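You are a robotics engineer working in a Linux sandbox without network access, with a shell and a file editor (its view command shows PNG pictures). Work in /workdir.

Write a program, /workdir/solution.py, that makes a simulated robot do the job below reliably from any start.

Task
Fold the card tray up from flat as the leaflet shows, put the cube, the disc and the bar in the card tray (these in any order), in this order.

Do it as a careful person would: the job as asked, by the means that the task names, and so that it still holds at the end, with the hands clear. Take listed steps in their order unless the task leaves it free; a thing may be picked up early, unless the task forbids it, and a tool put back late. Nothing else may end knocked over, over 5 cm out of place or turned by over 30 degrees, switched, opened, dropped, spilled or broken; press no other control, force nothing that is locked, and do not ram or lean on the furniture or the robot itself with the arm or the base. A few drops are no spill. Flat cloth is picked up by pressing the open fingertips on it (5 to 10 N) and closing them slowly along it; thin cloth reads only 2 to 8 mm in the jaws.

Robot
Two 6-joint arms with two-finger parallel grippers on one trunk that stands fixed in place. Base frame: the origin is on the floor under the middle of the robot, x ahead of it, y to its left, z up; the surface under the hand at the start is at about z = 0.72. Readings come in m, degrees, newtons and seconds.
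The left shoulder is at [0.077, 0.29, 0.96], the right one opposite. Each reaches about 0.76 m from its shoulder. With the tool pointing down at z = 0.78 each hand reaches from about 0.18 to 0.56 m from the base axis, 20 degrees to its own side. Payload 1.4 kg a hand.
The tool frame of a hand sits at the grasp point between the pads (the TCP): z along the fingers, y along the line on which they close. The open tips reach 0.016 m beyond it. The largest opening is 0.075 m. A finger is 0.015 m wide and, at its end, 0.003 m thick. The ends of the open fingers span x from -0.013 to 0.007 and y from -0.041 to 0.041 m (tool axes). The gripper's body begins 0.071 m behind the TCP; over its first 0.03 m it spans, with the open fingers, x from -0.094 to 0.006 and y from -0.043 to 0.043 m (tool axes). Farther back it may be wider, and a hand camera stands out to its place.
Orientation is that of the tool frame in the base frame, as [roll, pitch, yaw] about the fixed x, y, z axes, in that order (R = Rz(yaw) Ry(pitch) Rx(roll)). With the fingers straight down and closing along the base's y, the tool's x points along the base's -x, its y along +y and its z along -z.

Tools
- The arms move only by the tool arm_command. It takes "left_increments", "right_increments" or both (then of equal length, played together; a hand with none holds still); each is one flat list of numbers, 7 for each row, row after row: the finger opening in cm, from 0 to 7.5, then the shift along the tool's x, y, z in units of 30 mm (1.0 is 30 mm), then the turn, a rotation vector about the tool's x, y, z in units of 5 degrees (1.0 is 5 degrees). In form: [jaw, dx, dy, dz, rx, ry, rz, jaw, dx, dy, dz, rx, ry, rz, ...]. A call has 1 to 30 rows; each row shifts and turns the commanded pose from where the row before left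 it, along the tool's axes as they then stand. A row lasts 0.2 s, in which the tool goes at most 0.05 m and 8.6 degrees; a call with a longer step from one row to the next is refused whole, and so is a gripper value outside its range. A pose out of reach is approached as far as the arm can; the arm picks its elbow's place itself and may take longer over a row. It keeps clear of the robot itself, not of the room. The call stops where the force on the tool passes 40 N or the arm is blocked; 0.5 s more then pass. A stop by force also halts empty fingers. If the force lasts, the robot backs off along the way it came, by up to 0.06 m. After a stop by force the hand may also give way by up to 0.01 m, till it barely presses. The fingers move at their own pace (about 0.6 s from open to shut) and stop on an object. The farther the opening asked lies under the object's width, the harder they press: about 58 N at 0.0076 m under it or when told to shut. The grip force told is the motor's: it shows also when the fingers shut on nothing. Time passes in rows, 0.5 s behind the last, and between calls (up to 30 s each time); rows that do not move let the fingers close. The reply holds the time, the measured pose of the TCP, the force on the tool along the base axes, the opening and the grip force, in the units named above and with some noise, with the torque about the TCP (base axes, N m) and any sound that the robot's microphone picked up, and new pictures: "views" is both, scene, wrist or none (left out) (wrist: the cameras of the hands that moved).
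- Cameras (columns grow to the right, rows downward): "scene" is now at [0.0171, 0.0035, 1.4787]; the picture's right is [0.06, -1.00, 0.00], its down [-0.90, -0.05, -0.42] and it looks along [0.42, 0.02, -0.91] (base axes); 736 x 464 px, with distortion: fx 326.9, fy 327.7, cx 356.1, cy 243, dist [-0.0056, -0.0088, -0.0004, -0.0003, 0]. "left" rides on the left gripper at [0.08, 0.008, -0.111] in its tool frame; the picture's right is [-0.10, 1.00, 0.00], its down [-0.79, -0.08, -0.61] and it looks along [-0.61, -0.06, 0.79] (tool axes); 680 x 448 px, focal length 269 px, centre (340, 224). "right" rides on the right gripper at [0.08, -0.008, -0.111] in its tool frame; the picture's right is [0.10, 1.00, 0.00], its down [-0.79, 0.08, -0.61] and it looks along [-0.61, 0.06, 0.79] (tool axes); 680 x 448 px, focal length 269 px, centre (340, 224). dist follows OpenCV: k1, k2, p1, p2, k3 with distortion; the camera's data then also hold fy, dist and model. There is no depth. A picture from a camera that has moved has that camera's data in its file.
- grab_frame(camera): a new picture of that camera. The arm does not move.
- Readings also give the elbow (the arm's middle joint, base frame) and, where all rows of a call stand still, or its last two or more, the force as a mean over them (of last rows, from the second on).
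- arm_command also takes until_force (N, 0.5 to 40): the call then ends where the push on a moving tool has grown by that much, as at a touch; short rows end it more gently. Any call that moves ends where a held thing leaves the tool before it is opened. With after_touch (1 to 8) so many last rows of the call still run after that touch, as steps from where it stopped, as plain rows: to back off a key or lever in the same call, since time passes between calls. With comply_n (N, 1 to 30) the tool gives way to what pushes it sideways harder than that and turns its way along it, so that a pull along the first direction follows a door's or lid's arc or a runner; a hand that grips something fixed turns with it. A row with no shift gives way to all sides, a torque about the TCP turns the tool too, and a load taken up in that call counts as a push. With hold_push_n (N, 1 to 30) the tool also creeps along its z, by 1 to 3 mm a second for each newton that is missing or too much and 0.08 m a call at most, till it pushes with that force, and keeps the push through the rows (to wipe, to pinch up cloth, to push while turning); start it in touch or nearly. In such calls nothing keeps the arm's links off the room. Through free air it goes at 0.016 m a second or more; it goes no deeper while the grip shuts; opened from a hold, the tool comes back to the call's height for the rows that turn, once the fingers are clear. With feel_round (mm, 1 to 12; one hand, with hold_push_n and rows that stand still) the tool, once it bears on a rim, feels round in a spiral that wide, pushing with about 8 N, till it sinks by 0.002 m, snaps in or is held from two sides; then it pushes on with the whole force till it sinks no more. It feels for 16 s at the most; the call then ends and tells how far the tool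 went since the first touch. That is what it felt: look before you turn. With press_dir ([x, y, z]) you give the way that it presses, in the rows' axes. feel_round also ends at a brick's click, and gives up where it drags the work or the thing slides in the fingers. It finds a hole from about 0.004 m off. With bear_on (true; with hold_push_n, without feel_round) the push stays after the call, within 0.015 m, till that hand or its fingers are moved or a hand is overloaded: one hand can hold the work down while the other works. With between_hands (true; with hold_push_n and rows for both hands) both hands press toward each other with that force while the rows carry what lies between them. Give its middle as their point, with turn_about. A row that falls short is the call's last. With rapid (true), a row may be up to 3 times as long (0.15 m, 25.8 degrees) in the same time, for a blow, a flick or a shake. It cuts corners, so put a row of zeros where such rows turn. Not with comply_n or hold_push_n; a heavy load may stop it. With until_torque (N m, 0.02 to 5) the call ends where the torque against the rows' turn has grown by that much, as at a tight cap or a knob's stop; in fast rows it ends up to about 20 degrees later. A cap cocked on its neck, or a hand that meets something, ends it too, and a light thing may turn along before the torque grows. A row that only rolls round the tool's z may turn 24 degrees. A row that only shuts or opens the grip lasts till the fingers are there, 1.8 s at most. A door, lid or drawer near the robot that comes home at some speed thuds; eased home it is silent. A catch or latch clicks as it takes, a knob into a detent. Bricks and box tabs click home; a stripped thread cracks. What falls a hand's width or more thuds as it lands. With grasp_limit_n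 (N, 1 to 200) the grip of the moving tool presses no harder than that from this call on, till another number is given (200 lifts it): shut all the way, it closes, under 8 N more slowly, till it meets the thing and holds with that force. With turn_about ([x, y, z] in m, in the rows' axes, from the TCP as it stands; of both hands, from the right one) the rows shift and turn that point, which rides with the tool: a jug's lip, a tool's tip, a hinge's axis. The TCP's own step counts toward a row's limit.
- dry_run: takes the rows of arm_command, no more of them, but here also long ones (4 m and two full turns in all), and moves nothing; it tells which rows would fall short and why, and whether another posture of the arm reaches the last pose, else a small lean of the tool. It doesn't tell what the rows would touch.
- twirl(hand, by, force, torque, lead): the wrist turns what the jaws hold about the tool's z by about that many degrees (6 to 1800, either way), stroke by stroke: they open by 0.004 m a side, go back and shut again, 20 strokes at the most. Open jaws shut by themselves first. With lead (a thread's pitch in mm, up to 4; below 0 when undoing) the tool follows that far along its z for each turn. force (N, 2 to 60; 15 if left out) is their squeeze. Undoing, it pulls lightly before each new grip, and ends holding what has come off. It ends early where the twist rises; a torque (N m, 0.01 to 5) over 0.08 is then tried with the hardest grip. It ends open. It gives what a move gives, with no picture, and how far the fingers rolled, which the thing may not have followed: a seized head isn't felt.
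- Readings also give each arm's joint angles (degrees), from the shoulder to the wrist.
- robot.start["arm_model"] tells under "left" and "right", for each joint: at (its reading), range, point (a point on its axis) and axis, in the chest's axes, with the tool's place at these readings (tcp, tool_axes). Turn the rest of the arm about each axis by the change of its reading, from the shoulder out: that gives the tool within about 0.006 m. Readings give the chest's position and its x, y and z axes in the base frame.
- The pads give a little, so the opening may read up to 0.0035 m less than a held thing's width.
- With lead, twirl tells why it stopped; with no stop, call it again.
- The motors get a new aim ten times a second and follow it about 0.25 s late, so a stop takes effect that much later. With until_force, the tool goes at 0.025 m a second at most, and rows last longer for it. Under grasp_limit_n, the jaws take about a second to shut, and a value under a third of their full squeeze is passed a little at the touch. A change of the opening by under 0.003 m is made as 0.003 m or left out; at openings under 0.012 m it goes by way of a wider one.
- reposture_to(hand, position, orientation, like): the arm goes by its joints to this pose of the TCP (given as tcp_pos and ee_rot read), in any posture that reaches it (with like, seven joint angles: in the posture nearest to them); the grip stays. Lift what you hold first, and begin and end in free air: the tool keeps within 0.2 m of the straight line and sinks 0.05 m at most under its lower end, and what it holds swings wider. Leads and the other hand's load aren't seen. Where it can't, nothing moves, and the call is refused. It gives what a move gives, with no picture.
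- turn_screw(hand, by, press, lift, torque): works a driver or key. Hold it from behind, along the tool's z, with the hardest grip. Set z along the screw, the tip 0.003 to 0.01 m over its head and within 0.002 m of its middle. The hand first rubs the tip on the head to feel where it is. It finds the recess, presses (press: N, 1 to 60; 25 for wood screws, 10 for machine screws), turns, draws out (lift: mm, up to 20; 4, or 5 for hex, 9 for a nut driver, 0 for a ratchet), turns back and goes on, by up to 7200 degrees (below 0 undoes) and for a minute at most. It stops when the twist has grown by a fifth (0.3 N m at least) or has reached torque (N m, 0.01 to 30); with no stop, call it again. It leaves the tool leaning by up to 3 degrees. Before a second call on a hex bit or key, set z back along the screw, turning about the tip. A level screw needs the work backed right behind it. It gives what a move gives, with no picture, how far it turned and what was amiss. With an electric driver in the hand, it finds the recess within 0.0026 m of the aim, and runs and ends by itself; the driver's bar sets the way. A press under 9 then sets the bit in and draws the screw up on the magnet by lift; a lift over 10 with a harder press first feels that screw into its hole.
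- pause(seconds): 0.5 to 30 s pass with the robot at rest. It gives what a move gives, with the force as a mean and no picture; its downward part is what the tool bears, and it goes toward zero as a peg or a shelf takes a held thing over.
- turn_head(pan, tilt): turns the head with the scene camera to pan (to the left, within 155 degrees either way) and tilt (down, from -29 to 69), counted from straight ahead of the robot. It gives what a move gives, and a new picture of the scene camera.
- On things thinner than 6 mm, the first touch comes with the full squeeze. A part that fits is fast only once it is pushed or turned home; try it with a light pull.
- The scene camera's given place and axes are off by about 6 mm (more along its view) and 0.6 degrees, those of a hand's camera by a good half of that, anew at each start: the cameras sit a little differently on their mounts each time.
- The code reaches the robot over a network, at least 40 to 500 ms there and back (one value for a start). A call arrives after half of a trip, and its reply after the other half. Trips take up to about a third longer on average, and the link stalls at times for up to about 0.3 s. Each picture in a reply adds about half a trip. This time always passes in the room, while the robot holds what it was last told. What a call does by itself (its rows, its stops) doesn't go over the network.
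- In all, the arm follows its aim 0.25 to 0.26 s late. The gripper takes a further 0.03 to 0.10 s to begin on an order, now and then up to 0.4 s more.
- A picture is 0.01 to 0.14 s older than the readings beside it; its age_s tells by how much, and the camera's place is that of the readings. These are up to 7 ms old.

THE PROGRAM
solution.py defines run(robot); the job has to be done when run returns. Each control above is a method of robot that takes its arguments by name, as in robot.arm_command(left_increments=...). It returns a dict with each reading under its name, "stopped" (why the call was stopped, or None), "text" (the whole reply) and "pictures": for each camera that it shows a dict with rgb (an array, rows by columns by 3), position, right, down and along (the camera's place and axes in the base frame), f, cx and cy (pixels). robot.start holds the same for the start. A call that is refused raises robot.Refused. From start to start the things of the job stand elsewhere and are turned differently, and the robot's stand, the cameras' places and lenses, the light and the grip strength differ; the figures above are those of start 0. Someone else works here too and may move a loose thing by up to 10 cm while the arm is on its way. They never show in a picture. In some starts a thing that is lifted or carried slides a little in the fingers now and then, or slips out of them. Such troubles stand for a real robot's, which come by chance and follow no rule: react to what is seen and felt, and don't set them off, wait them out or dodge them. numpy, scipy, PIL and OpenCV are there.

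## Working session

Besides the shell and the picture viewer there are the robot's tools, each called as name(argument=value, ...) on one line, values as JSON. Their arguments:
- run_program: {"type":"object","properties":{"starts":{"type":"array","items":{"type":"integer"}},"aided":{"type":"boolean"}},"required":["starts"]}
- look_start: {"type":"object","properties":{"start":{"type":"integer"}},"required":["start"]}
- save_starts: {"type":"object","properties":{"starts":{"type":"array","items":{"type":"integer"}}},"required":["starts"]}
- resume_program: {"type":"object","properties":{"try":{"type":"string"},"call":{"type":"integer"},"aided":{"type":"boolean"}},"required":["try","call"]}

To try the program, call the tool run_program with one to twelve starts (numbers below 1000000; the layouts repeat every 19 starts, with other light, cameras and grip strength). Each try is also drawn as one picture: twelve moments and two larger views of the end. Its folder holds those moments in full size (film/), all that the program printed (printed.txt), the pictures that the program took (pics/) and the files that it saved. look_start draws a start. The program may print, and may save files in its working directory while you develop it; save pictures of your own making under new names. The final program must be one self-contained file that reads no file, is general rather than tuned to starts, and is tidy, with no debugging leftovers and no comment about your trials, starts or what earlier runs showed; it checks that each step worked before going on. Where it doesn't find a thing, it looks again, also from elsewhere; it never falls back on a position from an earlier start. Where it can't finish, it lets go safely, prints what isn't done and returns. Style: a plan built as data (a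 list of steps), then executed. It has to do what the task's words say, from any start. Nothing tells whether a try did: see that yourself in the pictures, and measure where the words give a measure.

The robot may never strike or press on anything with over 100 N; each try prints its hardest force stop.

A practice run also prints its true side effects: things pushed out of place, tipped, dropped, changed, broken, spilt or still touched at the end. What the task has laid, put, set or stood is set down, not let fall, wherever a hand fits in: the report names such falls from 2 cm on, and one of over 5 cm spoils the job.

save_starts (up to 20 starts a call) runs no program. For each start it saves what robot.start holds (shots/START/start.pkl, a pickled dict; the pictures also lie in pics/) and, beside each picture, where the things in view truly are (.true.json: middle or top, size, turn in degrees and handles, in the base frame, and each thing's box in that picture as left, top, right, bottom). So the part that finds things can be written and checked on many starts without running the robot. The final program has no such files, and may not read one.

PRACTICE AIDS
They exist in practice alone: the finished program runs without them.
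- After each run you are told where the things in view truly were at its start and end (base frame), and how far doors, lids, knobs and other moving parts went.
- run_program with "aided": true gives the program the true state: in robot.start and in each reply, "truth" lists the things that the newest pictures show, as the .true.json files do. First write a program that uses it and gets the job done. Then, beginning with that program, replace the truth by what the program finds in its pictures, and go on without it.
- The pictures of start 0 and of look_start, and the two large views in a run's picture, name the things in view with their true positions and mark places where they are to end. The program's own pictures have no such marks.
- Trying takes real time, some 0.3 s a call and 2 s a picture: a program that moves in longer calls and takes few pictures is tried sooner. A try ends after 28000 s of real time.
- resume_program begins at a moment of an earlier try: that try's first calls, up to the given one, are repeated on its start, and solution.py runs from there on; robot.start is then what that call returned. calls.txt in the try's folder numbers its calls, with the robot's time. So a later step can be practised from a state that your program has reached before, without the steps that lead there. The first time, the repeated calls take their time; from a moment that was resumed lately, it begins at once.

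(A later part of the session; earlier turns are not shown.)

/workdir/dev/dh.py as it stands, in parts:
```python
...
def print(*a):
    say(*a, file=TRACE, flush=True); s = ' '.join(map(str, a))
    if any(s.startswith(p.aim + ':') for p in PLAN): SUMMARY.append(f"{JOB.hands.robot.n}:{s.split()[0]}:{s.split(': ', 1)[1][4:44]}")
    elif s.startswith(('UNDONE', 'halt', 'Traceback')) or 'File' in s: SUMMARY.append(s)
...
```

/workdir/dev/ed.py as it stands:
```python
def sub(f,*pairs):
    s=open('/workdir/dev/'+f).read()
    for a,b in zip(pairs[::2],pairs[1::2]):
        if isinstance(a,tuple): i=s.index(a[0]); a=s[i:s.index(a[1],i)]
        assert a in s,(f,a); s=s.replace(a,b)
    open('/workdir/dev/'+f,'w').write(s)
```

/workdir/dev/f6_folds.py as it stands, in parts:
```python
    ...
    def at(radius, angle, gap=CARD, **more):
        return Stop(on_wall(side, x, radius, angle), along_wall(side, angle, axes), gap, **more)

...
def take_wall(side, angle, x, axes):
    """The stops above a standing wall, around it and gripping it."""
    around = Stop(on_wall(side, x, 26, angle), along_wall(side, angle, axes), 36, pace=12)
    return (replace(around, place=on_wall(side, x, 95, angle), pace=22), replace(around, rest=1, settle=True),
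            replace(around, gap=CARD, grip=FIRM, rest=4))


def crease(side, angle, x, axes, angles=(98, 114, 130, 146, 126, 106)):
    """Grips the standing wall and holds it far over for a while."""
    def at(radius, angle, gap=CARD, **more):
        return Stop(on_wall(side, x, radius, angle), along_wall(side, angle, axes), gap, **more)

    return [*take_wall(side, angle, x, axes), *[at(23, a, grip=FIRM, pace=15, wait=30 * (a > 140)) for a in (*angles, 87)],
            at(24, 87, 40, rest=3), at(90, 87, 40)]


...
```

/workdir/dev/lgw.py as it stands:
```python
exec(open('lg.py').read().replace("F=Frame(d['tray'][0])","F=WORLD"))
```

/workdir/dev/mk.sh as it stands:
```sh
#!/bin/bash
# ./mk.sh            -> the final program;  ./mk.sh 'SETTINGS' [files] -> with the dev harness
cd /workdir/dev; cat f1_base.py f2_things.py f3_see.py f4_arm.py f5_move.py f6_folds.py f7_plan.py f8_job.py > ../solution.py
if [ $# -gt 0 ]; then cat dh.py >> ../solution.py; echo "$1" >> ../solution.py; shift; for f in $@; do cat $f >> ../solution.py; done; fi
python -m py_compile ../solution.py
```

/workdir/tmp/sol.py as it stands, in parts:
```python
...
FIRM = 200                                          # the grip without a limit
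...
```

View /workdir/runs/100_start133/film.png

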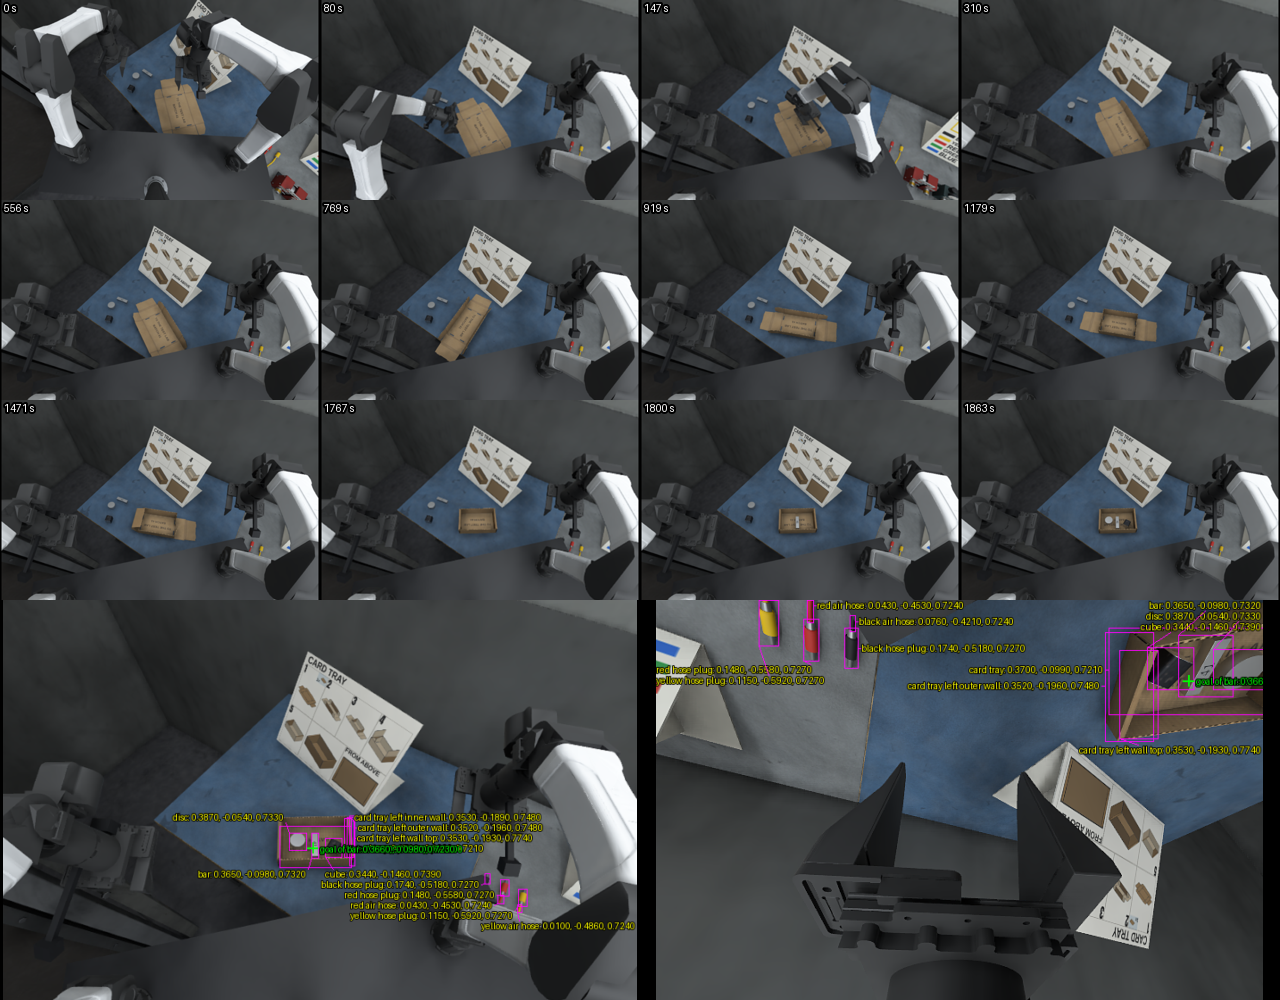

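```bash
cd /workdir/runs/100_start134; ls; ls film; ls pics | wc -l; grep -n "" calls.txt | sed -n 195,240p | cut -c1-60 | awk '{printf "%s ", $2" "$4} END {print ""}'
```

```text
calls.txt
film
film.png
pics
printed.txt
solution.py
00_0s.png
01_68s.png
02_171s.png
03_280s.png
04_483s.png
05_652s.png
06_834s.png
07_1044s.png
08_1274s.png
09_1392s.png
10_1503s.png
11_1562s.png
202
500.1 arm_command 501.2 arm_command 502.3 arm_command 504.0 arm_command 504.9 arm_command 506.8 arm_command 508.5 arm_command 509.3 arm_command 522.0 pause 523.1 arm_command 524.0 arm_command 536.6 pause 537.7 arm_command 538.6 arm_command 551.3 pause 554.4 arm_command 558.3 arm_command 558.5 grab_frame 565.0 arm_command 565.1 grab_frame 574.6 arm_command 574.8 grab_frame 577.0 arm_command 578.3 arm_command 580.3 arm_command 584.0 arm_command 586.5 arm_command 590.2 arm_command 590.4 grab_frame 596.4 arm_command 596.5 grab_frame 604.1 arm_command 604.3 grab_frame 606.9 arm_command 608.2 arm_command 611.5 arm_command 613.5 arm_command 614.4 arm_command 615.9 arm_command 616.8 arm_command 618.3 arm_command 619.2 arm_command 634.9 pause 636.5 arm_command 638.2 arm_command 639.1 arm_command 
```

```bash
cd /workdir/runs/100_start134; awk 'NR>=240 && NR<=310 {printf "%s:%s%s ", $1, $2, substr($4,1,1)} END {print ""}' calls.txt; ls pics | sed -n 80,125p | tr '\n' ' '
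```

```text
240:639.1a 241:641.6a 242:645.8a 243:645.9g 244:652.1a 245:652.2g 246:659.0a 247:659.2g 248:661.5a 249:663.4a 250:667.6a 251:698.3p 252:701.4a 253:703.5a 254:708.2a 255:708.4g 256:712.2a 257:712.4g 258:721.8a 259:722.0g 260:724.2a 261:725.5a 262:727.4a 263:733.6a 264:736.3a 265:738.4a 266:738.6g 267:742.7a 268:742.9g 269:751.3a 270:751.5g 271:753.7a 272:755.6a 273:760.0a 274:761.2a 275:762.1r 276:762.9r 277:764.6a 278:766.3a 279:767.6a 280:773.3a 281:779.4a 282:779.6g 283:785.8a 284:786.0g 285:795.2a 286:795.4g 287:797.6a 288:799.5a 289:803.4a 290:834.0p 291:837.5a 292:839.8a 293:842.5a 294:842.7g 295:848.7a 296:848.8g 297:856.8a 298:856.9g 299:859.2a 300:861.0a 301:863.6a 302:865.7a 303:869.2a 304:869.4g 305:872.8a 306:873.0g 307:880.1a 308:880.2g 309:882.9a 310:884.6a 
217_right.png 220_scene.json 220_scene.png 222_right.json 222_right.png 248_right.json 248_right.png 251_scene.json 251_scene.png 253_right.json 253_right.png 260_right.json 260_right.png 263_scene.json 263_scene.png 265_right.json 265_right.png 282_right.json 282_right.png 284_scene.json 284_scene.png 286_right.json 286_right.png 295_right.json 295_right.png 297_scene.json 297_scene.png 299_right.json 299_right.png 306_right.json 306_right.png 308_scene.json 308_scene.png 310_right.json 310_right.png 322_right.json 322_right.png 325_scene.json 325_scene.png 327_right.json 327_right.png 336_right.json 336_right.png 338_scene.json 338_scene.png 340_right.json 
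```

```bash
cd /workdir/runs/100_start134; cat pics/$(ls pics | grep json | sed -n 50p) | head -c 600
```

```text
{"position": [0.0243, -0.0149, 1.4868], "right": [-0.2076, -0.9782, 0.0], "down": [-0.8304, 0.1762, -0.5285], "along": [0.517, -0.1097, -0.8489], "f": 352.4, "cx": 356.1, "cy": 243.0, "fy": 353.3, "dist": [-0.0056, -0.0088, -0.0004, -0.0003, 0], "model": "radial", "age_s": 0.088}
```

```bash
cd /workdir; cat > solution.py <<'E'
import cv2, numpy as np
def run(robot):
    print({k: v for k, v in robot.start.items() if k.startswith('right') or k == 'stopped'})
    ims = [robot.grab_frame(camera=c) for c in ('scene', 'right', 'left')]
    print([(t['name'], t.get('now'), t.get('centre')) for t in ims[1]['truth'] if 'wall' in t['name'] and 'end' not in t['name']][:8])
    cv2.imwrite('moment.png', np.hstack([cv2.resize(o['pictures'][c]['rgb'][..., ::-1], (680, 448)) for o, c in zip(ims, ('scene', 'right'))]))
E
```

```text
(no output)
```

resume_program(try="100_start134", call=273, aided=true)

```text
start 134: the program ran to its end; ended at 761 s after 3 calls; force stops 1, the hardest at 61 N; side effects: lab tray front is still touched; lab tray back is still touched; picture: runs/101_start134/film.png
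truly, at the start (base frame, m): card tray middle [0.28, -0.202, 0.721], turned -126.0 degrees; cube middle [0.539, -0.014, 0.736], turned -85.0 degrees; card tray inside top [0.283, -0.204, 0.723], turned -126.0 degrees; disc middle [0.577, 0.087, 0.73], turned 7.0 degrees; bar middle [0.469, 0.1, 0.729], turned -22.0 degrees; card tray left front ear middle [0.282, -0.052, 0.721], turned to 0.0 degrees (shut 90.0, open 0.0); card tray left inner wall middle [0.388, -0.053, 0.721], turned to 0.0 degrees (shut 90.0, open 0.0); card tray left wall top middle [0.371, -0.076, 0.721], turned to 0.0 degrees (shut 90.0, open 0.0); card tray left outer wall middle [0.354, -0.101, 0.721], turned to 0.0 degrees (shut 90.0, open 0.0); card tray front wall middle [0.209, -0.15, 0.721], turned to 0.0 degrees (shut 90.0, open 0.0); card tray back wall middle [0.352, -0.254, 0.721], turned to 0.0 degrees (shut 90.0, open 0.0); card tray left back ear middle [0.422, -0.154, 0.721], turned to 0.0 degrees (shut 90.0, open 0.0); card tray right outer wall middle [0.207, -0.303, 0.721], turned to 0.0 degrees (shut 90.0, open 0.0); card tray right back ear middle [0.279, -0.352, 0.721], turned to 0.0 degrees (shut 90.0, open 0.0); card tray right wall top middle [0.189, -0.327, 0.721], turned to 0.0 degrees (shut 90.0, open 0.0); leaflet middle [0.577, -0.252, 0.853], turned -118.0 degrees
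truly, at the end (base frame, m): card tray middle [0.375, -0.082, 0.721], turned -101.0 degrees; cube middle [0.539, -0.014, 0.736], turned -85.0 degrees; card tray inside top [0.379, -0.083, 0.723], turned -101.0 degrees; disc middle [0.577, 0.087, 0.73], turned 7.0 degrees; bar middle [0.499, 0.1, 0.729], turned -7.0 degrees; card tray front wall middle [0.335, -0.075, 0.738], turned to 141.6 degrees (shut 90.0, open 0.0); card tray back wall middle [0.441, -0.095, 0.748], turned to 78.1 degrees (shut 90.0, open 0.0); card tray right front ear middle [0.308, -0.194, 0.741], turned to -10.6 degrees (shut 90.0, open 0.0); card tray right outer wall middle [0.352, -0.205, 0.722], turned to 0.1 degrees (shut 90.0, open 0.0); card tray right wall top middle [0.346, -0.235, 0.722], turned to 0.0 degrees (shut 90.0, open 0.0); card tray right back ear middle [0.422, -0.215, 0.745], turned to -8.2 degrees (shut 90.0, open 0.0); card tray left front ear middle [0.353, 0.045, 0.741], turned to -10.6 degrees (shut 90.0, open 0.0); card tray left outer wall middle [0.398, 0.04, 0.722], turned to 0.0 degrees (shut 90.0, open 0.0); card tray right inner wall middle [0.341, -0.263, 0.722], turned to -0.0 degrees (shut 90.0, open 0.0); card tray left back ear middle [0.467, 0.024, 0.745], turned to -8.1 degrees (shut 90.0, open 0.0); card tray left wall top middle [0.404, 0.07, 0.722], turned to 0.1 degrees (shut 90.0, open 0.0)
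truly, parts that move: card tray left front ear turns from 90 (shut) to 0 (open) degrees: 0 at the start, -10.6 to 0.1 on the way, -10.6 at the end; card tray left inner wall turns from 90 (shut) to 0 (open) degrees: 0 at the start, -0.1 to 0 on the way, -0 at the end; card tray left wall top turns from 90 (shut) to 0 (open) degrees: 0 at the start, -0.1 to 0.1 on the way, 0.1 at the end; card tray left outer wall turns from 90 (shut) to 0 (open) degrees: 0 at the start, 0 to 0.9 on the way, 0 at the end; card tray front wall turns from 90 (shut) to 0 (open) degrees: 0 at the start, 0 to 141.6 on the way, 141.6 at the end; card tray back wall turns from 90 (shut) to 0 (open) degrees: 0 at the start, 0 to 144.9 on the way, 78.1 at the end; card tray left back ear turns from 90 (shut) to 0 (open) degrees: 0 at the start, -19.4 to 0 on the way, -8.1 at the end; card tray right outer wall turns from 90 (shut) to 0 (open) degrees: 0 at the start, 0 to 1 on the way, 0.1 at the end
{'stopped': 'stopped in row 17 (right hand): the force on the tool passed its limit at 61 N (the readings are from after the stop); the commanded pose is now the measured one', 'right_tcp_pos': [0.3356, -0.0964, 0.7384], 'right_ee_rot': [130.8, 11.2, -110.5], 'right_ft_force': [4.8, 2.1, 3.3], 'right_wrist_torque': [0.06, -0.56, -0.17], 'right_gripper_width': 0.0022, 'right_grip_force': 57.7, 'right_joint angles': [24.2, 70.3, 0.0, 65.6, 79.0, 51.5, -63.0], 'right_elbow': [0.305, -0.1901, 1.049], "right joints allow a turn about the tool's z of": [190.0, -50.0]}
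[('card tray front wall', 141.6, [0.335, -0.075, 0.738]), ('card tray back wall', 78.2, [0.441, -0.095, 0.748]), ('card tray right outer wall', 0.1, [0.352, -0.205, 0.722]), ('card tray right wall top', 0.0, [0.346, -0.234, 0.722]), ('card tray left outer wall', 0.0, [0.398, 0.041, 0.722]), ('card tray right inner wall', -0.0, [0.341, -0.263, 0.722]), ('card tray left wall top', 0.1, [0.404, 0.07, 0.722])]
```

View /workdir/runs/101_start134/moment.png

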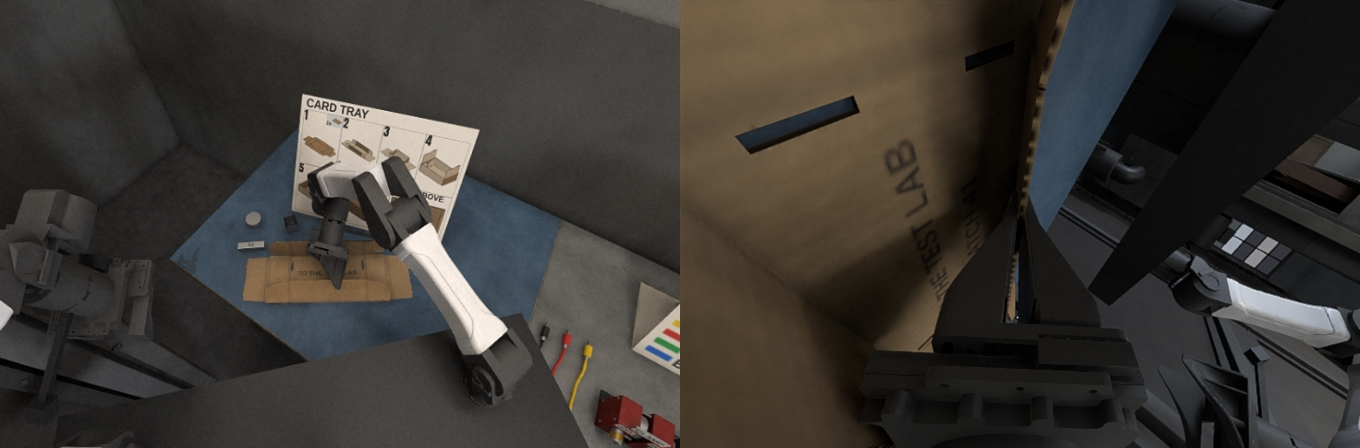

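```bash
cp /workdir/dev/bak/solution_100.py /workdir/solution.py
```

```text
(no output)
```

```bash
cd /workdir/runs/100_start133; awk 'NR>=395 && NR<=560 {printf "%s:%.1f%s ", $1, $2-p, substr($4,1,1)} {p=$2} END {print ""}' calls.txt; cd ../100_start137;  awk 'NR>=520 {printf "%s:%.1f%s ", $1, $2-p, substr($4,1,1)} {p=$2} END {print ""}' calls.txt
```

```text
395:5.1a 396:1.8p 397:5.4a 398:1.7p 399:5.2a 400:1.8p 401:1.9a 402:2.0a 403:2.8a 404:1.8a 405:2.9a 406:3.5a 407:5.3a 408:5.5a 409:0.2g 410:5.6a 411:0.3g 412:8.2a 413:0.2g 414:2.8a 415:1.4a 416:1.3a 417:1.5a 418:1.8a 419:1.1a 420:3.8a 421:2.4a 422:1.3a 423:1.4a 424:5.5a 425:5.8p 426:5.6a 427:1.2a 428:1.0r 429:1.0r 430:1.9a 431:2.2a 432:1.7a 433:2.9a 434:3.5a 435:5.4a 436:4.0a 437:0.3g 438:4.1a 439:0.2g 440:9.1a 441:0.2g 442:2.7a 443:1.3a 444:1.8a 445:1.2a 446:4.1a 447:2.4a 448:1.4a 449:1.4a 450:1.4a 451:5.6a 452:5.7p 453:5.4a 454:1.3a 455:1.0r 456:0.9r 457:1.9a 458:2.2a 459:1.8a 460:3.0a 461:3.7a 462:5.4a 463:3.9a 464:0.2g 465:3.9a 466:0.3g 467:8.7a 468:0.3g 469:2.7a 470:1.4a 471:1.4a 472:1.8a 473:1.2a 474:4.2a 475:2.4a 476:5.5a 477:5.8p 478:6.9a 479:1.5a 480:10.8p 481:5.2a 482:1.7p 483:5.4a 484:1.7p 485:3.2a 486:0.9a 487:3.2a 488:1.8p 489:5.1a 490:1.8p 491:5.2a 492:1.8p 493:3.2a 494:1.6a 495:2.1a 496:1.2a 497:1.0a 498:1.8a 499:1.4a 500:2.6a 501:1.2a 502:1.2a 503:1.1a 504:1.2a 505:1.1a 506:1.2a 507:1.8a 508:2.2a 509:5.6a 510:3.9a 511:0.2g 512:4.1a 513:0.2g 514:7.8a 515:0.3g 516:2.3a 517:1.3a 518:1.3a 519:1.4a 520:2.0a 521:6.8a 522:3.1a 523:2.6a 524:3.4a 525:0.3g 526:4.7a 527:0.2g 528:17.1a 529:0.3g 530:2.3a 531:1.4a 532:2.0a 533:3.3a 534:2.6a 535:3.5a 536:0.2g 537:6.0a 538:0.2g 539:7.2a 540:0.3g 541:3.0a 542:1.3a 543:1.6a 544:1.2a 545:1.1a 546:1.0a 547:3.7a 548:2.6a 549:1.3a 550:7.0a 551:5.1a 552:10.7p 553:5.4a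 554:1.8p 555:3.2a 556:1.6a 557:1.3a 558:1.4a 559:2.1a 560:1.6a 
520:3.8a 521:0.2g 522:4.1a 523:0.2g 524:7.6a 525:0.2g 526:3.1a 527:1.4a 528:2.2a 529:6.7a 530:0.2g 531:3.0a 532:2.3a 533:6.2a 534:0.3g 535:6.7a 536:0.3g 537:2.8a 538:2.1a 539:5.6a 540:0.2g 541:6.8a 542:2.3a 543:1.8a 544:1.9a 545:4.2a 546:0.3g 547:7.0a 548:0.2g 549:2.8a 550:1.4a 551:1.3a 552:1.4a 553:2.1a 554:5.6a 555:0.2g 556:2.9a 557:2.4a 558:4.3a 559:0.2g 560:5.9a 561:0.3g 562:2.4a 563:0.3g 564:3.0a 565:1.3a 566:1.3a 567:2.4a 568:2.6a 569:1.7a 570:1.6a 571:4.4a 572:0.2g 573:5.9a 574:0.2g 575:3.0a 576:1.4a 577:1.3a 578:1.4a 579:2.1a 580:6.8a 581:2.6a 582:0.2g 583:2.9a 584:2.3a 585:4.6a 586:0.3g 
```

```bash
cd /workdir/dev; python - <<'E'
from ed import sub
sub('f6_folds.py',
"""    return [*take_wall(side, angle, x, axes), *[at(23, a, grip=FIRM, pace=15, wait=30 * (a > 140)) for a in (*angles, 87)],
            at(24, 87, 40, rest=3), at(90, 87, 40)]
""",
"""    bends = [at(23, a, grip=FIRM, pace=6, wait=30) if a > 140 else at(23, a, grip=FIRM, pace=15) for a in (*angles, 87)]
    return [*take_wall(side, angle, x, axes), *bends, at(24, 87, 40, rest=3), at(90, 87, 40)]
""",
'''    """Grips the standing wall and holds it far over for a while."""''',
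'''    """Grips the standing wall and holds it far over for a while. On the last stretch the hand may brush the other wall."""''')
E
awk 'length>130' f[1-8]_*.py; ./mk.sh 'FIRST=0'
```

```text
(no output)
```

run_program(starts=[133,137], aided=true)

```text
start 133: the program ran to its end; ended at 1572 s after 516 calls; force stops 0; side effects: none; picture: runs/102_start133/film.png
truly, at the start (base frame, m): card tray middle [0.326, -0.109, 0.721], turned -165.0 degrees; cube middle [0.438, 0.164, 0.736], turned 66.0 degrees; card tray inside top [0.327, -0.113, 0.723], turned -165.0 degrees; disc middle [0.531, 0.146, 0.73], turned 163.0 degrees; bar middle [0.557, 0.08, 0.729], turned 144.0 degrees; card tray front wall middle [0.303, -0.024, 0.721], turned to 0.0 degrees (shut 90.0, open 0.0); card tray back wall middle [0.348, -0.195, 0.721], turned to 0.0 degrees (shut 90.0, open 0.0); card tray right outer wall middle [0.205, -0.141, 0.721], turned to 0.0 degrees (shut 90.0, open 0.0); card tray left outer wall middle [0.446, -0.077, 0.721], turned to 0.0 degrees (shut 90.0, open 0.0); card tray right front ear middle [0.185, -0.057, 0.721], turned to 0.0 degrees (shut 90.0, open 0.0); card tray right back ear middle [0.23, -0.225, 0.721], turned to 0.0 degrees (shut 90.0, open 0.0); card tray left front ear middle [0.421, 0.006, 0.721], turned to 0.0 degrees (shut 90.0, open 0.0); card tray left back ear middle [0.466, -0.162, 0.721], turned to 0.0 degrees (shut 90.0, open 0.0); card tray left wall top middle [0.475, -0.07, 0.721], turned to 0.0 degrees (shut 90.0, open 0.0); card tray left inner wall middle [0.504, -0.062, 0.721], turned to 0.0 degrees (shut 90.0, open 0.0); leaflet middle [0.664, -0.243, 0.853], turned -150.0 degrees
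truly, at the end (base frame, m): card tray middle [0.332, -0.099, 0.721], turned 90.0 degrees; cube middle [0.332, -0.138, 0.739], turned 89.0 degrees; card tray inside top [0.328, -0.099, 0.723], turned 90.0 degrees; disc middle [0.346, -0.048, 0.733], turned 167.0 degrees; bar middle [0.331, -0.096, 0.732], turned 88.0 degrees; black hose plug middle [0.174, -0.518, 0.727], turned 45.0 degrees; card tray left wall top middle [0.331, -0.195, 0.774], turned to 92.7 degrees (shut 90.0, open 0.0); black air hose middle [0.076, -0.421, 0.724]; card tray left back ear middle [0.297, -0.194, 0.747], turned to 89.5 degrees (shut 90.0, open 0.0); card tray left outer wall middle [0.331, -0.198, 0.748], turned to 89.5 degrees (shut 90.0, open 0.0); card tray left inner wall middle [0.331, -0.191, 0.748], turned to 86.5 degrees (shut 90.0, open 0.0); red hose plug middle [0.148, -0.558, 0.727], turned 45.0 degrees; red air hose middle [0.043, -0.453, 0.724]; card tray left front ear middle [0.366, -0.195, 0.747], turned to 89.5 degrees (shut 90.0, open 0.0); yellow hose plug middle [0.115, -0.592, 0.727], turned 45.0 degrees; yellow air hose middle [0.01, -0.486, 0.724]
truly, parts that move: card tray front wall turns from 90 (shut) to 0 (open) degrees: 0 at the start, 0 to 142.1 on the way, 89.4 at the end; card tray back wall turns from 90 (shut) to 0 (open) degrees: 0 at the start, 0 to 144.9 on the way, 89.7 at the end; card tray right outer wall turns from 90 (shut) to 0 (open) degrees: 0 at the start, -0.1 to 90.5 on the way, 89.5 at the end; card tray left outer wall turns from 90 (shut) to 0 (open) degrees: 0 at the start, -0.1 to 90.5 on the way, 89.5 at the end; card tray right front ear turns from 90 (shut) to 0 (open) degrees: 0 at the start, -11.9 to 152.5 on the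 way, 89.5 at the end; card tray right back ear turns from 90 (shut) to 0 (open) degrees: 0 at the start, -19.1 to 152.4 on the way, 89.5 at the end; card tray left front ear turns from 90 (shut) to 0 (open) degrees: 0 at the start, -11.9 to 152.7 on the way, 89.5 at the end; card tray left back ear turns from 90 (shut) to 0 (open) degrees: 0 at the start, -19.1 to 152.2 on the way, 89.5 at the end
UNDONE [] clicks {('locked', 1): 2, ('locked', -1): 2} calls 516 t 1571

start 137: the program ran to its end; ended at 1648 s after 553 calls; force stops 0; side effects: none; picture: runs/102_start137/film.png
truly, at the start (base frame, m): card tray middle [0.345, -0.142, 0.721], turned -100.0 degrees; cube middle [0.575, 0.168, 0.736], turned -15.0 degrees; card tray inside top [0.349, -0.143, 0.723], turned -100.0 degrees; disc middle [0.558, 0.042, 0.73], turned 167.0 degrees; bar middle [0.501, 0.132, 0.729], turned 168.0 degrees; card tray front wall middle [0.258, -0.126, 0.721], turned to 0.0 degrees (shut 90.0, open 0.0); card tray left inner wall middle [0.377, 0.039, 0.721], turned to 0.0 degrees (shut 90.0, open 0.0); card tray left wall top middle [0.372, 0.011, 0.721], turned to 0.0 degrees (shut 90.0, open 0.0); card tray left front ear middle [0.281, -0.006, 0.721], turned to 0.0 degrees (shut 90.0, open 0.0); card tray left outer wall middle [0.367, -0.019, 0.721], turned to 0.0 degrees (shut 90.0, open 0.0); card tray back wall middle [0.432, -0.157, 0.721], turned to 0.0 degrees (shut 90.0, open 0.0); card tray right outer wall middle [0.323, -0.265, 0.721], turned to 0.0 degrees (shut 90.0, open 0.0); card tray right front ear middle [0.238, -0.247, 0.721], turned to 0.0 degrees (shut 90.0, open 0.0); card tray right wall top middle [0.318, -0.294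, 0.721], turned to 0.0 degrees (shut 90.0, open 0.0); card tray left back ear middle [0.452, -0.037, 0.721], turned to 0.0 degrees (shut 90.0, open 0.0); card tray right back ear middle [0.409, -0.277, 0.721], turned to 0.0 degrees (shut 90.0, open 0.0)
truly, at the end (base frame, m): card tray middle [0.367, -0.111, 0.721], turned 77.0 degrees; cube middle [0.353, -0.151, 0.739], turned 2.0 degrees; card tray inside top [0.363, -0.11, 0.723], turned 77.0 degrees; disc middle [0.377, -0.06, 0.733], turned 150.0 degrees; bar middle [0.368, -0.107, 0.732], turned 93.0 degrees; card tray left wall top middle [0.346, -0.204, 0.774], turned to 92.5 degrees (shut 90.0, open 0.0); card tray left back ear middle [0.313, -0.196, 0.747], turned to 89.5 degrees (shut 90.0, open 0.0); black air hose middle [0.076, -0.491, 0.724]; card tray left outer wall middle [0.345, -0.207, 0.748], turned to 89.5 degrees (shut 90.0, open 0.0); card tray left inner wall middle [0.347, -0.2, 0.748], turned to 86.7 degrees (shut 90.0, open 0.0); card tray left front ear middle [0.38, -0.211, 0.747], turned to 89.5 degrees (shut 90.0, open 0.0); black hose plug middle [0.174, -0.589, 0.727], turned 45.0 degrees; red air hose middle [0.043, -0.524, 0.724]; red hose plug middle [0.148, -0.629, 0.727], turned 45.0 degrees; yellow air hose middle [0.01, -0.557, 0.724]; card tray back wall middle [0.307, -0.098, 0.748], turned to 90.0 degrees (shut 90.0, open 0.0)
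truly, parts that move: card tray front wall turns from 90 (shut) to 0 (open) degrees: 0 at the start, 0 to 145.9 on the way, 89.4 at the end; card tray left inner wall turns from 90 (shut) to 0 (open) degrees: 0 at the start, 0 to 110.2 on the way, 86.7 at the end; card tray left wall top turns from 90 (shut) to 0 (open) degrees: 0 at the start, 0 to 93.9 on the way, 92.5 at the end; card tray left front ear turns from 90 (shut) to 0 (open) degrees: 0 at the start, -21.8 to 151.9 on the way, 89.5 at the end; card tray left outer wall turns from 90 (shut) to 0 (open) degrees: 0 at the start, -0.1 to 90.5 on the way, 89.5 at the end; card tray back wall turns from 90 (shut) to 0 (open) degrees: 0 at the start, 0 to 144.3 on the way, 90 at the end; card tray right outer wall turns from 90 (shut) to 0 (open) degrees: 0 at the start, -0.1 to 90.5 on the way, 89.5 at the end; card tray right front ear turns from 90 (shut) to 0 (open) degrees: 0 at the start, -21.8 to 151.6 on the way, 89.5 at the end
541:put:left hand cannot reach | UNDONE [] clicks {('locked', 1): 2, ('locked', -1): 2} calls 553 t 1648
```

```bash
cd /workdir/runs/100_start133; awk 'NR>=368 && NR<=400 {printf "%s:%.1f%s ", $1, $2-p, substr($4,1,1)} {p=$2} END {print ""}' calls.txt; tail -9 ../102_start137/trace.txt | cut -c1-200; cd /workdir/dev; python lgw.py 102:137 530 545 2>&1 | cut -c1-170
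```

```text
368:1.4a 369:1.3a 370:1.4a 371:2.0a 372:6.7a 373:3.2a 374:2.6a 375:3.5a 376:0.2g 377:4.2a 378:0.3g 379:8.4a 380:0.2g 381:2.7a 382:1.4a 383:1.4a 384:1.8a 385:1.2a 386:1.0a 387:3.2a 388:2.5a 389:1.4a 390:7.4a 391:5.0a 392:10.8p 393:5.3a 394:1.9p 395:5.1a 396:1.8p 397:5.4a 398:1.7p 399:5.2a 400:1.8p 
   [493] heard: click, click
506 t1528 roll l2@481 r41@486 q0.99 (0.373,-0.117,78) err [ 9.3 -2.4] -1 e-+ 90/90 o- 90/90 t- 90/93 i- 90/87 
517 t1560 put l11@508 l4@513 q1.00 (0.373,-0.118,78) err [ 8.8 -2.8] -1 disc [ 7.3 -4.7]2 cube [ 1.4 -5.5]1 bar* [ 8.8 -2.9]1
527 t1588 put l10@519 l4@523 q1.00 (0.376,-0.114,77) err [ 9.  -2.6] 0 cube [ 1.2 -6.5]1 bar* [10.  -3.8]-1 disc* [10.  -2.4]2
   [534] stopped in row 3 (left hand): the force on the tool changed by as much as was asked; the commanded pose now lies on the row's line, as far along as th
541 t1616 put l14@531 q1.00 (0.376,-0.114,77) err [ 8.9 -2.6] 0 bar* [ 8.  -3.8]-1 disc* [ 9.9 -2.4]2 cube [ 0.2 -6.5]9
put the cube in the tray: the left hand cannot reach
553 t1648 put l14@543 l4@549 q1.00 (0.376,-0.114,77) err [ 9.  -2.7] 0 bar* [ 8.  -3.9]-1 disc* [ 9.9 -2.4]2 cube* [ 6.  -2.4]4
UNDONE [] clicks {('locked', 1): 2, ('locked', -1): 2}
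530 l 4 tip [585.1 161.1  74.1] h-88 t34 r-1 F [ 3.2 -0.3  0.3] jaw 57/56.7 g0  
532 l 9 tip [591.  158.9   9.8] h-90 t34 r-0 F [-1.6  0.2  2.7] jaw 57/56.7 g0  
533 l 6 tip [592.7 158.1   8.1] h-91 t34 r-0 F [3.7 0.3 1.7] jaw 0/32.7 g56  
534 l 3 tip [596.2 156.9  10.9] h-91 t35 r1 F [ 5.4 -0.2  1. ] jaw 0/32.7 g56  stopped in row 3 (left hand): the force on the tool changed by as much as was asked; the co
537 l 5 tip [595.9 157.1  10.7] h-91 t35 r1 F [ 3.3 -0.4 -0.7] jaw 47/46.7 g0  
538 l 10 tip [550.8 196.  111.8] h-90 t34 r-0 F [ 2.2 -0.5 -1.5] jaw 47/46.7 g0  
539 r 4 tip [ 225.4 -380.4  242. ] h-22 t13 r-3 F [0.4 1.6 2.1] jaw 75/74.5 g0  
540 l 16 tip [252.  261.2 244.1] h-14 t15 r1 F [2.5 0.5 1.4] jaw 75/74.8 g0  
542 l 14 tip [533.9 172.2  75.4] h-72 t24 r0 F [-6.7  0.7  1.1] jaw 57/56.7 g0  
544 l 10 tip [544.2 171.5   9.3] h-81 t24 r0 F [-1.5  0.5  2.5] jaw 57/56.7 g0  
545 l 3 tip [543.5 171.8   7.2] h-81 t24 r0 F [-0.3  0.8  1.8] jaw 57/56.7 g0  
```

```bash
cd /workdir; cat > solution.py <<'E'
import cv2, numpy as np
def run(robot):
    print({k: v for k, v in robot.start.items() if k.split('_')[-1] in ('pos', 'rot', 'force', 'width') or k == 'stopped'})
    ims = [robot.grab_frame(camera=c) for c in ('scene', 'left', 'right')]
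    print({t['name'][10:]: t.get('now') for o in ims for t in o['truth'] if 'now' in t})
    cv2.imwrite('moment.png', np.hstack([cv2.resize(o['pictures'][c]['rgb'][..., ::-1], (680, 448)) for o, c in zip(ims[1:], ('left', 'right'))]))
E
```

```text
(no output)
```

resume_program(try="100_start133", call=394, aided=true)

```text
start 133: the program ran to its end; ended at 1273 s after 3 calls; force stops 0; side effects: lab tray is still touched; lab tray right side is still touched; lab tray right inner is still touched; picture: runs/103_start133/film.png
truly, at the start (base frame, m): card tray middle [0.326, -0.109, 0.721], turned -165.0 degrees; cube middle [0.438, 0.164, 0.736], turned 66.0 degrees; card tray inside top [0.327, -0.113, 0.723], turned -165.0 degrees; disc middle [0.531, 0.146, 0.73], turned 163.0 degrees; bar middle [0.557, 0.08, 0.729], turned 144.0 degrees; card tray front wall middle [0.303, -0.024, 0.721], turned to 0.0 degrees (shut 90.0, open 0.0); card tray back wall middle [0.348, -0.195, 0.721], turned to 0.0 degrees (shut 90.0, open 0.0); card tray right outer wall middle [0.205, -0.141, 0.721], turned to 0.0 degrees (shut 90.0, open 0.0); card tray left outer wall middle [0.446, -0.077, 0.721], turned to 0.0 degrees (shut 90.0, open 0.0); card tray right front ear middle [0.185, -0.057, 0.721], turned to 0.0 degrees (shut 90.0, open 0.0); card tray right back ear middle [0.23, -0.225, 0.721], turned to 0.0 degrees (shut 90.0, open 0.0); card tray left front ear middle [0.421, 0.006, 0.721], turned to 0.0 degrees (shut 90.0, open 0.0); card tray left back ear middle [0.466, -0.162, 0.721], turned to 0.0 degrees (shut 90.0, open 0.0); card tray left wall top middle [0.475, -0.07, 0.721], turned to 0.0 degrees (shut 90.0, open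 0.0); card tray left inner wall middle [0.504, -0.062, 0.721], turned to 0.0 degrees (shut 90.0, open 0.0); leaflet middle [0.664, -0.243, 0.853], turned -150.0 degrees
truly, at the end (base frame, m): card tray middle [0.352, -0.101, 0.721], turned 68.0 degrees; cube middle [0.438, 0.164, 0.736], turned 66.0 degrees; card tray inside top [0.348, -0.1, 0.723], turned 68.0 degrees; disc middle [0.531, 0.146, 0.73], turned 163.0 degrees; bar middle [0.557, 0.08, 0.729], turned 144.0 degrees; card tray right inner wall middle [0.386, -0.016, 0.751], turned to 111.3 degrees (shut 90.0, open 0.0); card tray right outer wall middle [0.388, -0.01, 0.748], turned to 90.4 degrees (shut 90.0, open 0.0); card tray right wall top middle [0.387, -0.013, 0.776], turned to 68.7 degrees (shut 90.0, open 0.0); card tray right back ear middle [0.353, 0.0, 0.749], turned to 89.8 degrees (shut 90.0, open 0.0); card tray right front ear middle [0.42, -0.026, 0.748], turned to 89.8 degrees (shut 90.0, open 0.0); card tray left front ear middle [0.35, -0.203, 0.748], turned to 90.4 degrees (shut 90.0, open 0.0); card tray left back ear middle [0.283, -0.176, 0.749], turned to 90.4 degrees (shut 90.0, open 0.0); card tray left outer wall middle [0.306, -0.218, 0.722], turned to 0.3 degrees (shut 90.0, open 0.0); card tray front wall middle [0.411, -0.125, 0.748], turned to 86.6 degrees (shut 90.0, open 0.0); card tray back wall middle [0.293, -0.078, 0.748], turned to 86.0 degrees (shut 90.0, open 0.0); card tray left wall top middle [0.295, -0.245, 0.722], turned to 0.7 degrees (shut 90.0, open 0.0)
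truly, parts that move: card tray front wall turns from 90 (shut) to 0 (open) degrees: 0 at the start, 0 to 144.9 on the way, 86.6 at the end; card tray back wall turns from 90 (shut) to 0 (open) degrees: 0 at the start, 0 to 144.4 on the way, 86 at the end; card tray right outer wall turns from 90 (shut) to 0 (open) degrees: 0 at the start, -0.1 to 90.5 on the way, 90.4 at the end; card tray left outer wall turns from 90 (shut) to 0 (open) degrees: 0 at the start, -0.1 to 0.7 on the way, 0.3 at the end; card tray right front ear turns from 90 (shut) to 0 (open) degrees: 0 at the start, -19.3 to 152.8 on the way, 89.8 at the end; card tray right back ear turns from 90 (shut) to 0 (open) degrees: 0 at the start, -18 to 152.3 on the way, 89.8 at the end; card tray left front ear turns from 90 (shut) to 0 (open) degrees: 0 at the start, -19.3 to 152.3 on the way, 90.4 at the end; card tray left back ear turns from 90 (shut) to 0 (open) degrees: 0 at the start, -18 to 152.1 on the way, 90.4 at the end
{'stopped': None, 'left_tcp_pos': [0.3831, -0.0199, 0.7575], 'left_ee_rot': [-178.5, 12.6, 162.8], 'left_ft_force': [-4.4, 4.7, 19.7], 'left_gripper_width': 0.0088, 'left_grip_force': 29.1, 'right_tcp_pos': [0.3334, -0.1517, 0.7377], 'right_ee_rot': [179.7, 30.9, -89.3], 'right_ft_force': [-1.8, -4.9, 19.5], 'right_gripper_width': 0.0396, 'right_grip_force': 0.0}
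{'right inner wall': 111.3, 'right outer wall': 90.4, 'right wall top': 68.7, 'right back ear': 89.8, 'left front ear': 90.4, 'left back ear': 90.4, 'left outer wall': 0.3, 'front wall': 86.6, 'back wall': 86.0, 'left wall top': 0.7, 'left inner wall': -0.0, 'right front ear': 89.8}
```

```bash
cp /workdir/dev/bak/solution_100.py /workdir/solution.py; ls /workdir/runs | tail -1
```

```text
103_start133
```

```bash
cd /workdir/dev; ./mk.sh; cp ../solution.py bak/solution_104.py; diff bak/solution_100.py ../solution.py
```

```text
1058c1058
<     """Grips the standing wall and holds it far over for a while."""
---
>     """Grips the standing wall and holds it far over for a while. On the last stretch the hand may brush the other wall."""
1062,1063c1062,1063
<     return [*take_wall(side, angle, x, axes), *[at(23, a, grip=FIRM, pace=15, wait=30 * (a > 140)) for a in (*angles, 87)],
<             at(24, 87, 40, rest=3), at(90, 87, 40)]
---
>     bends = [at(23, a, grip=FIRM, pace=6, wait=30) if a > 140 else at(23, a, grip=FIRM, pace=15) for a in (*angles, 87)]
>     return [*take_wall(side, angle, x, axes), *bends, at(24, 87, 40, rest=3), at(90, 87, 40)]
```

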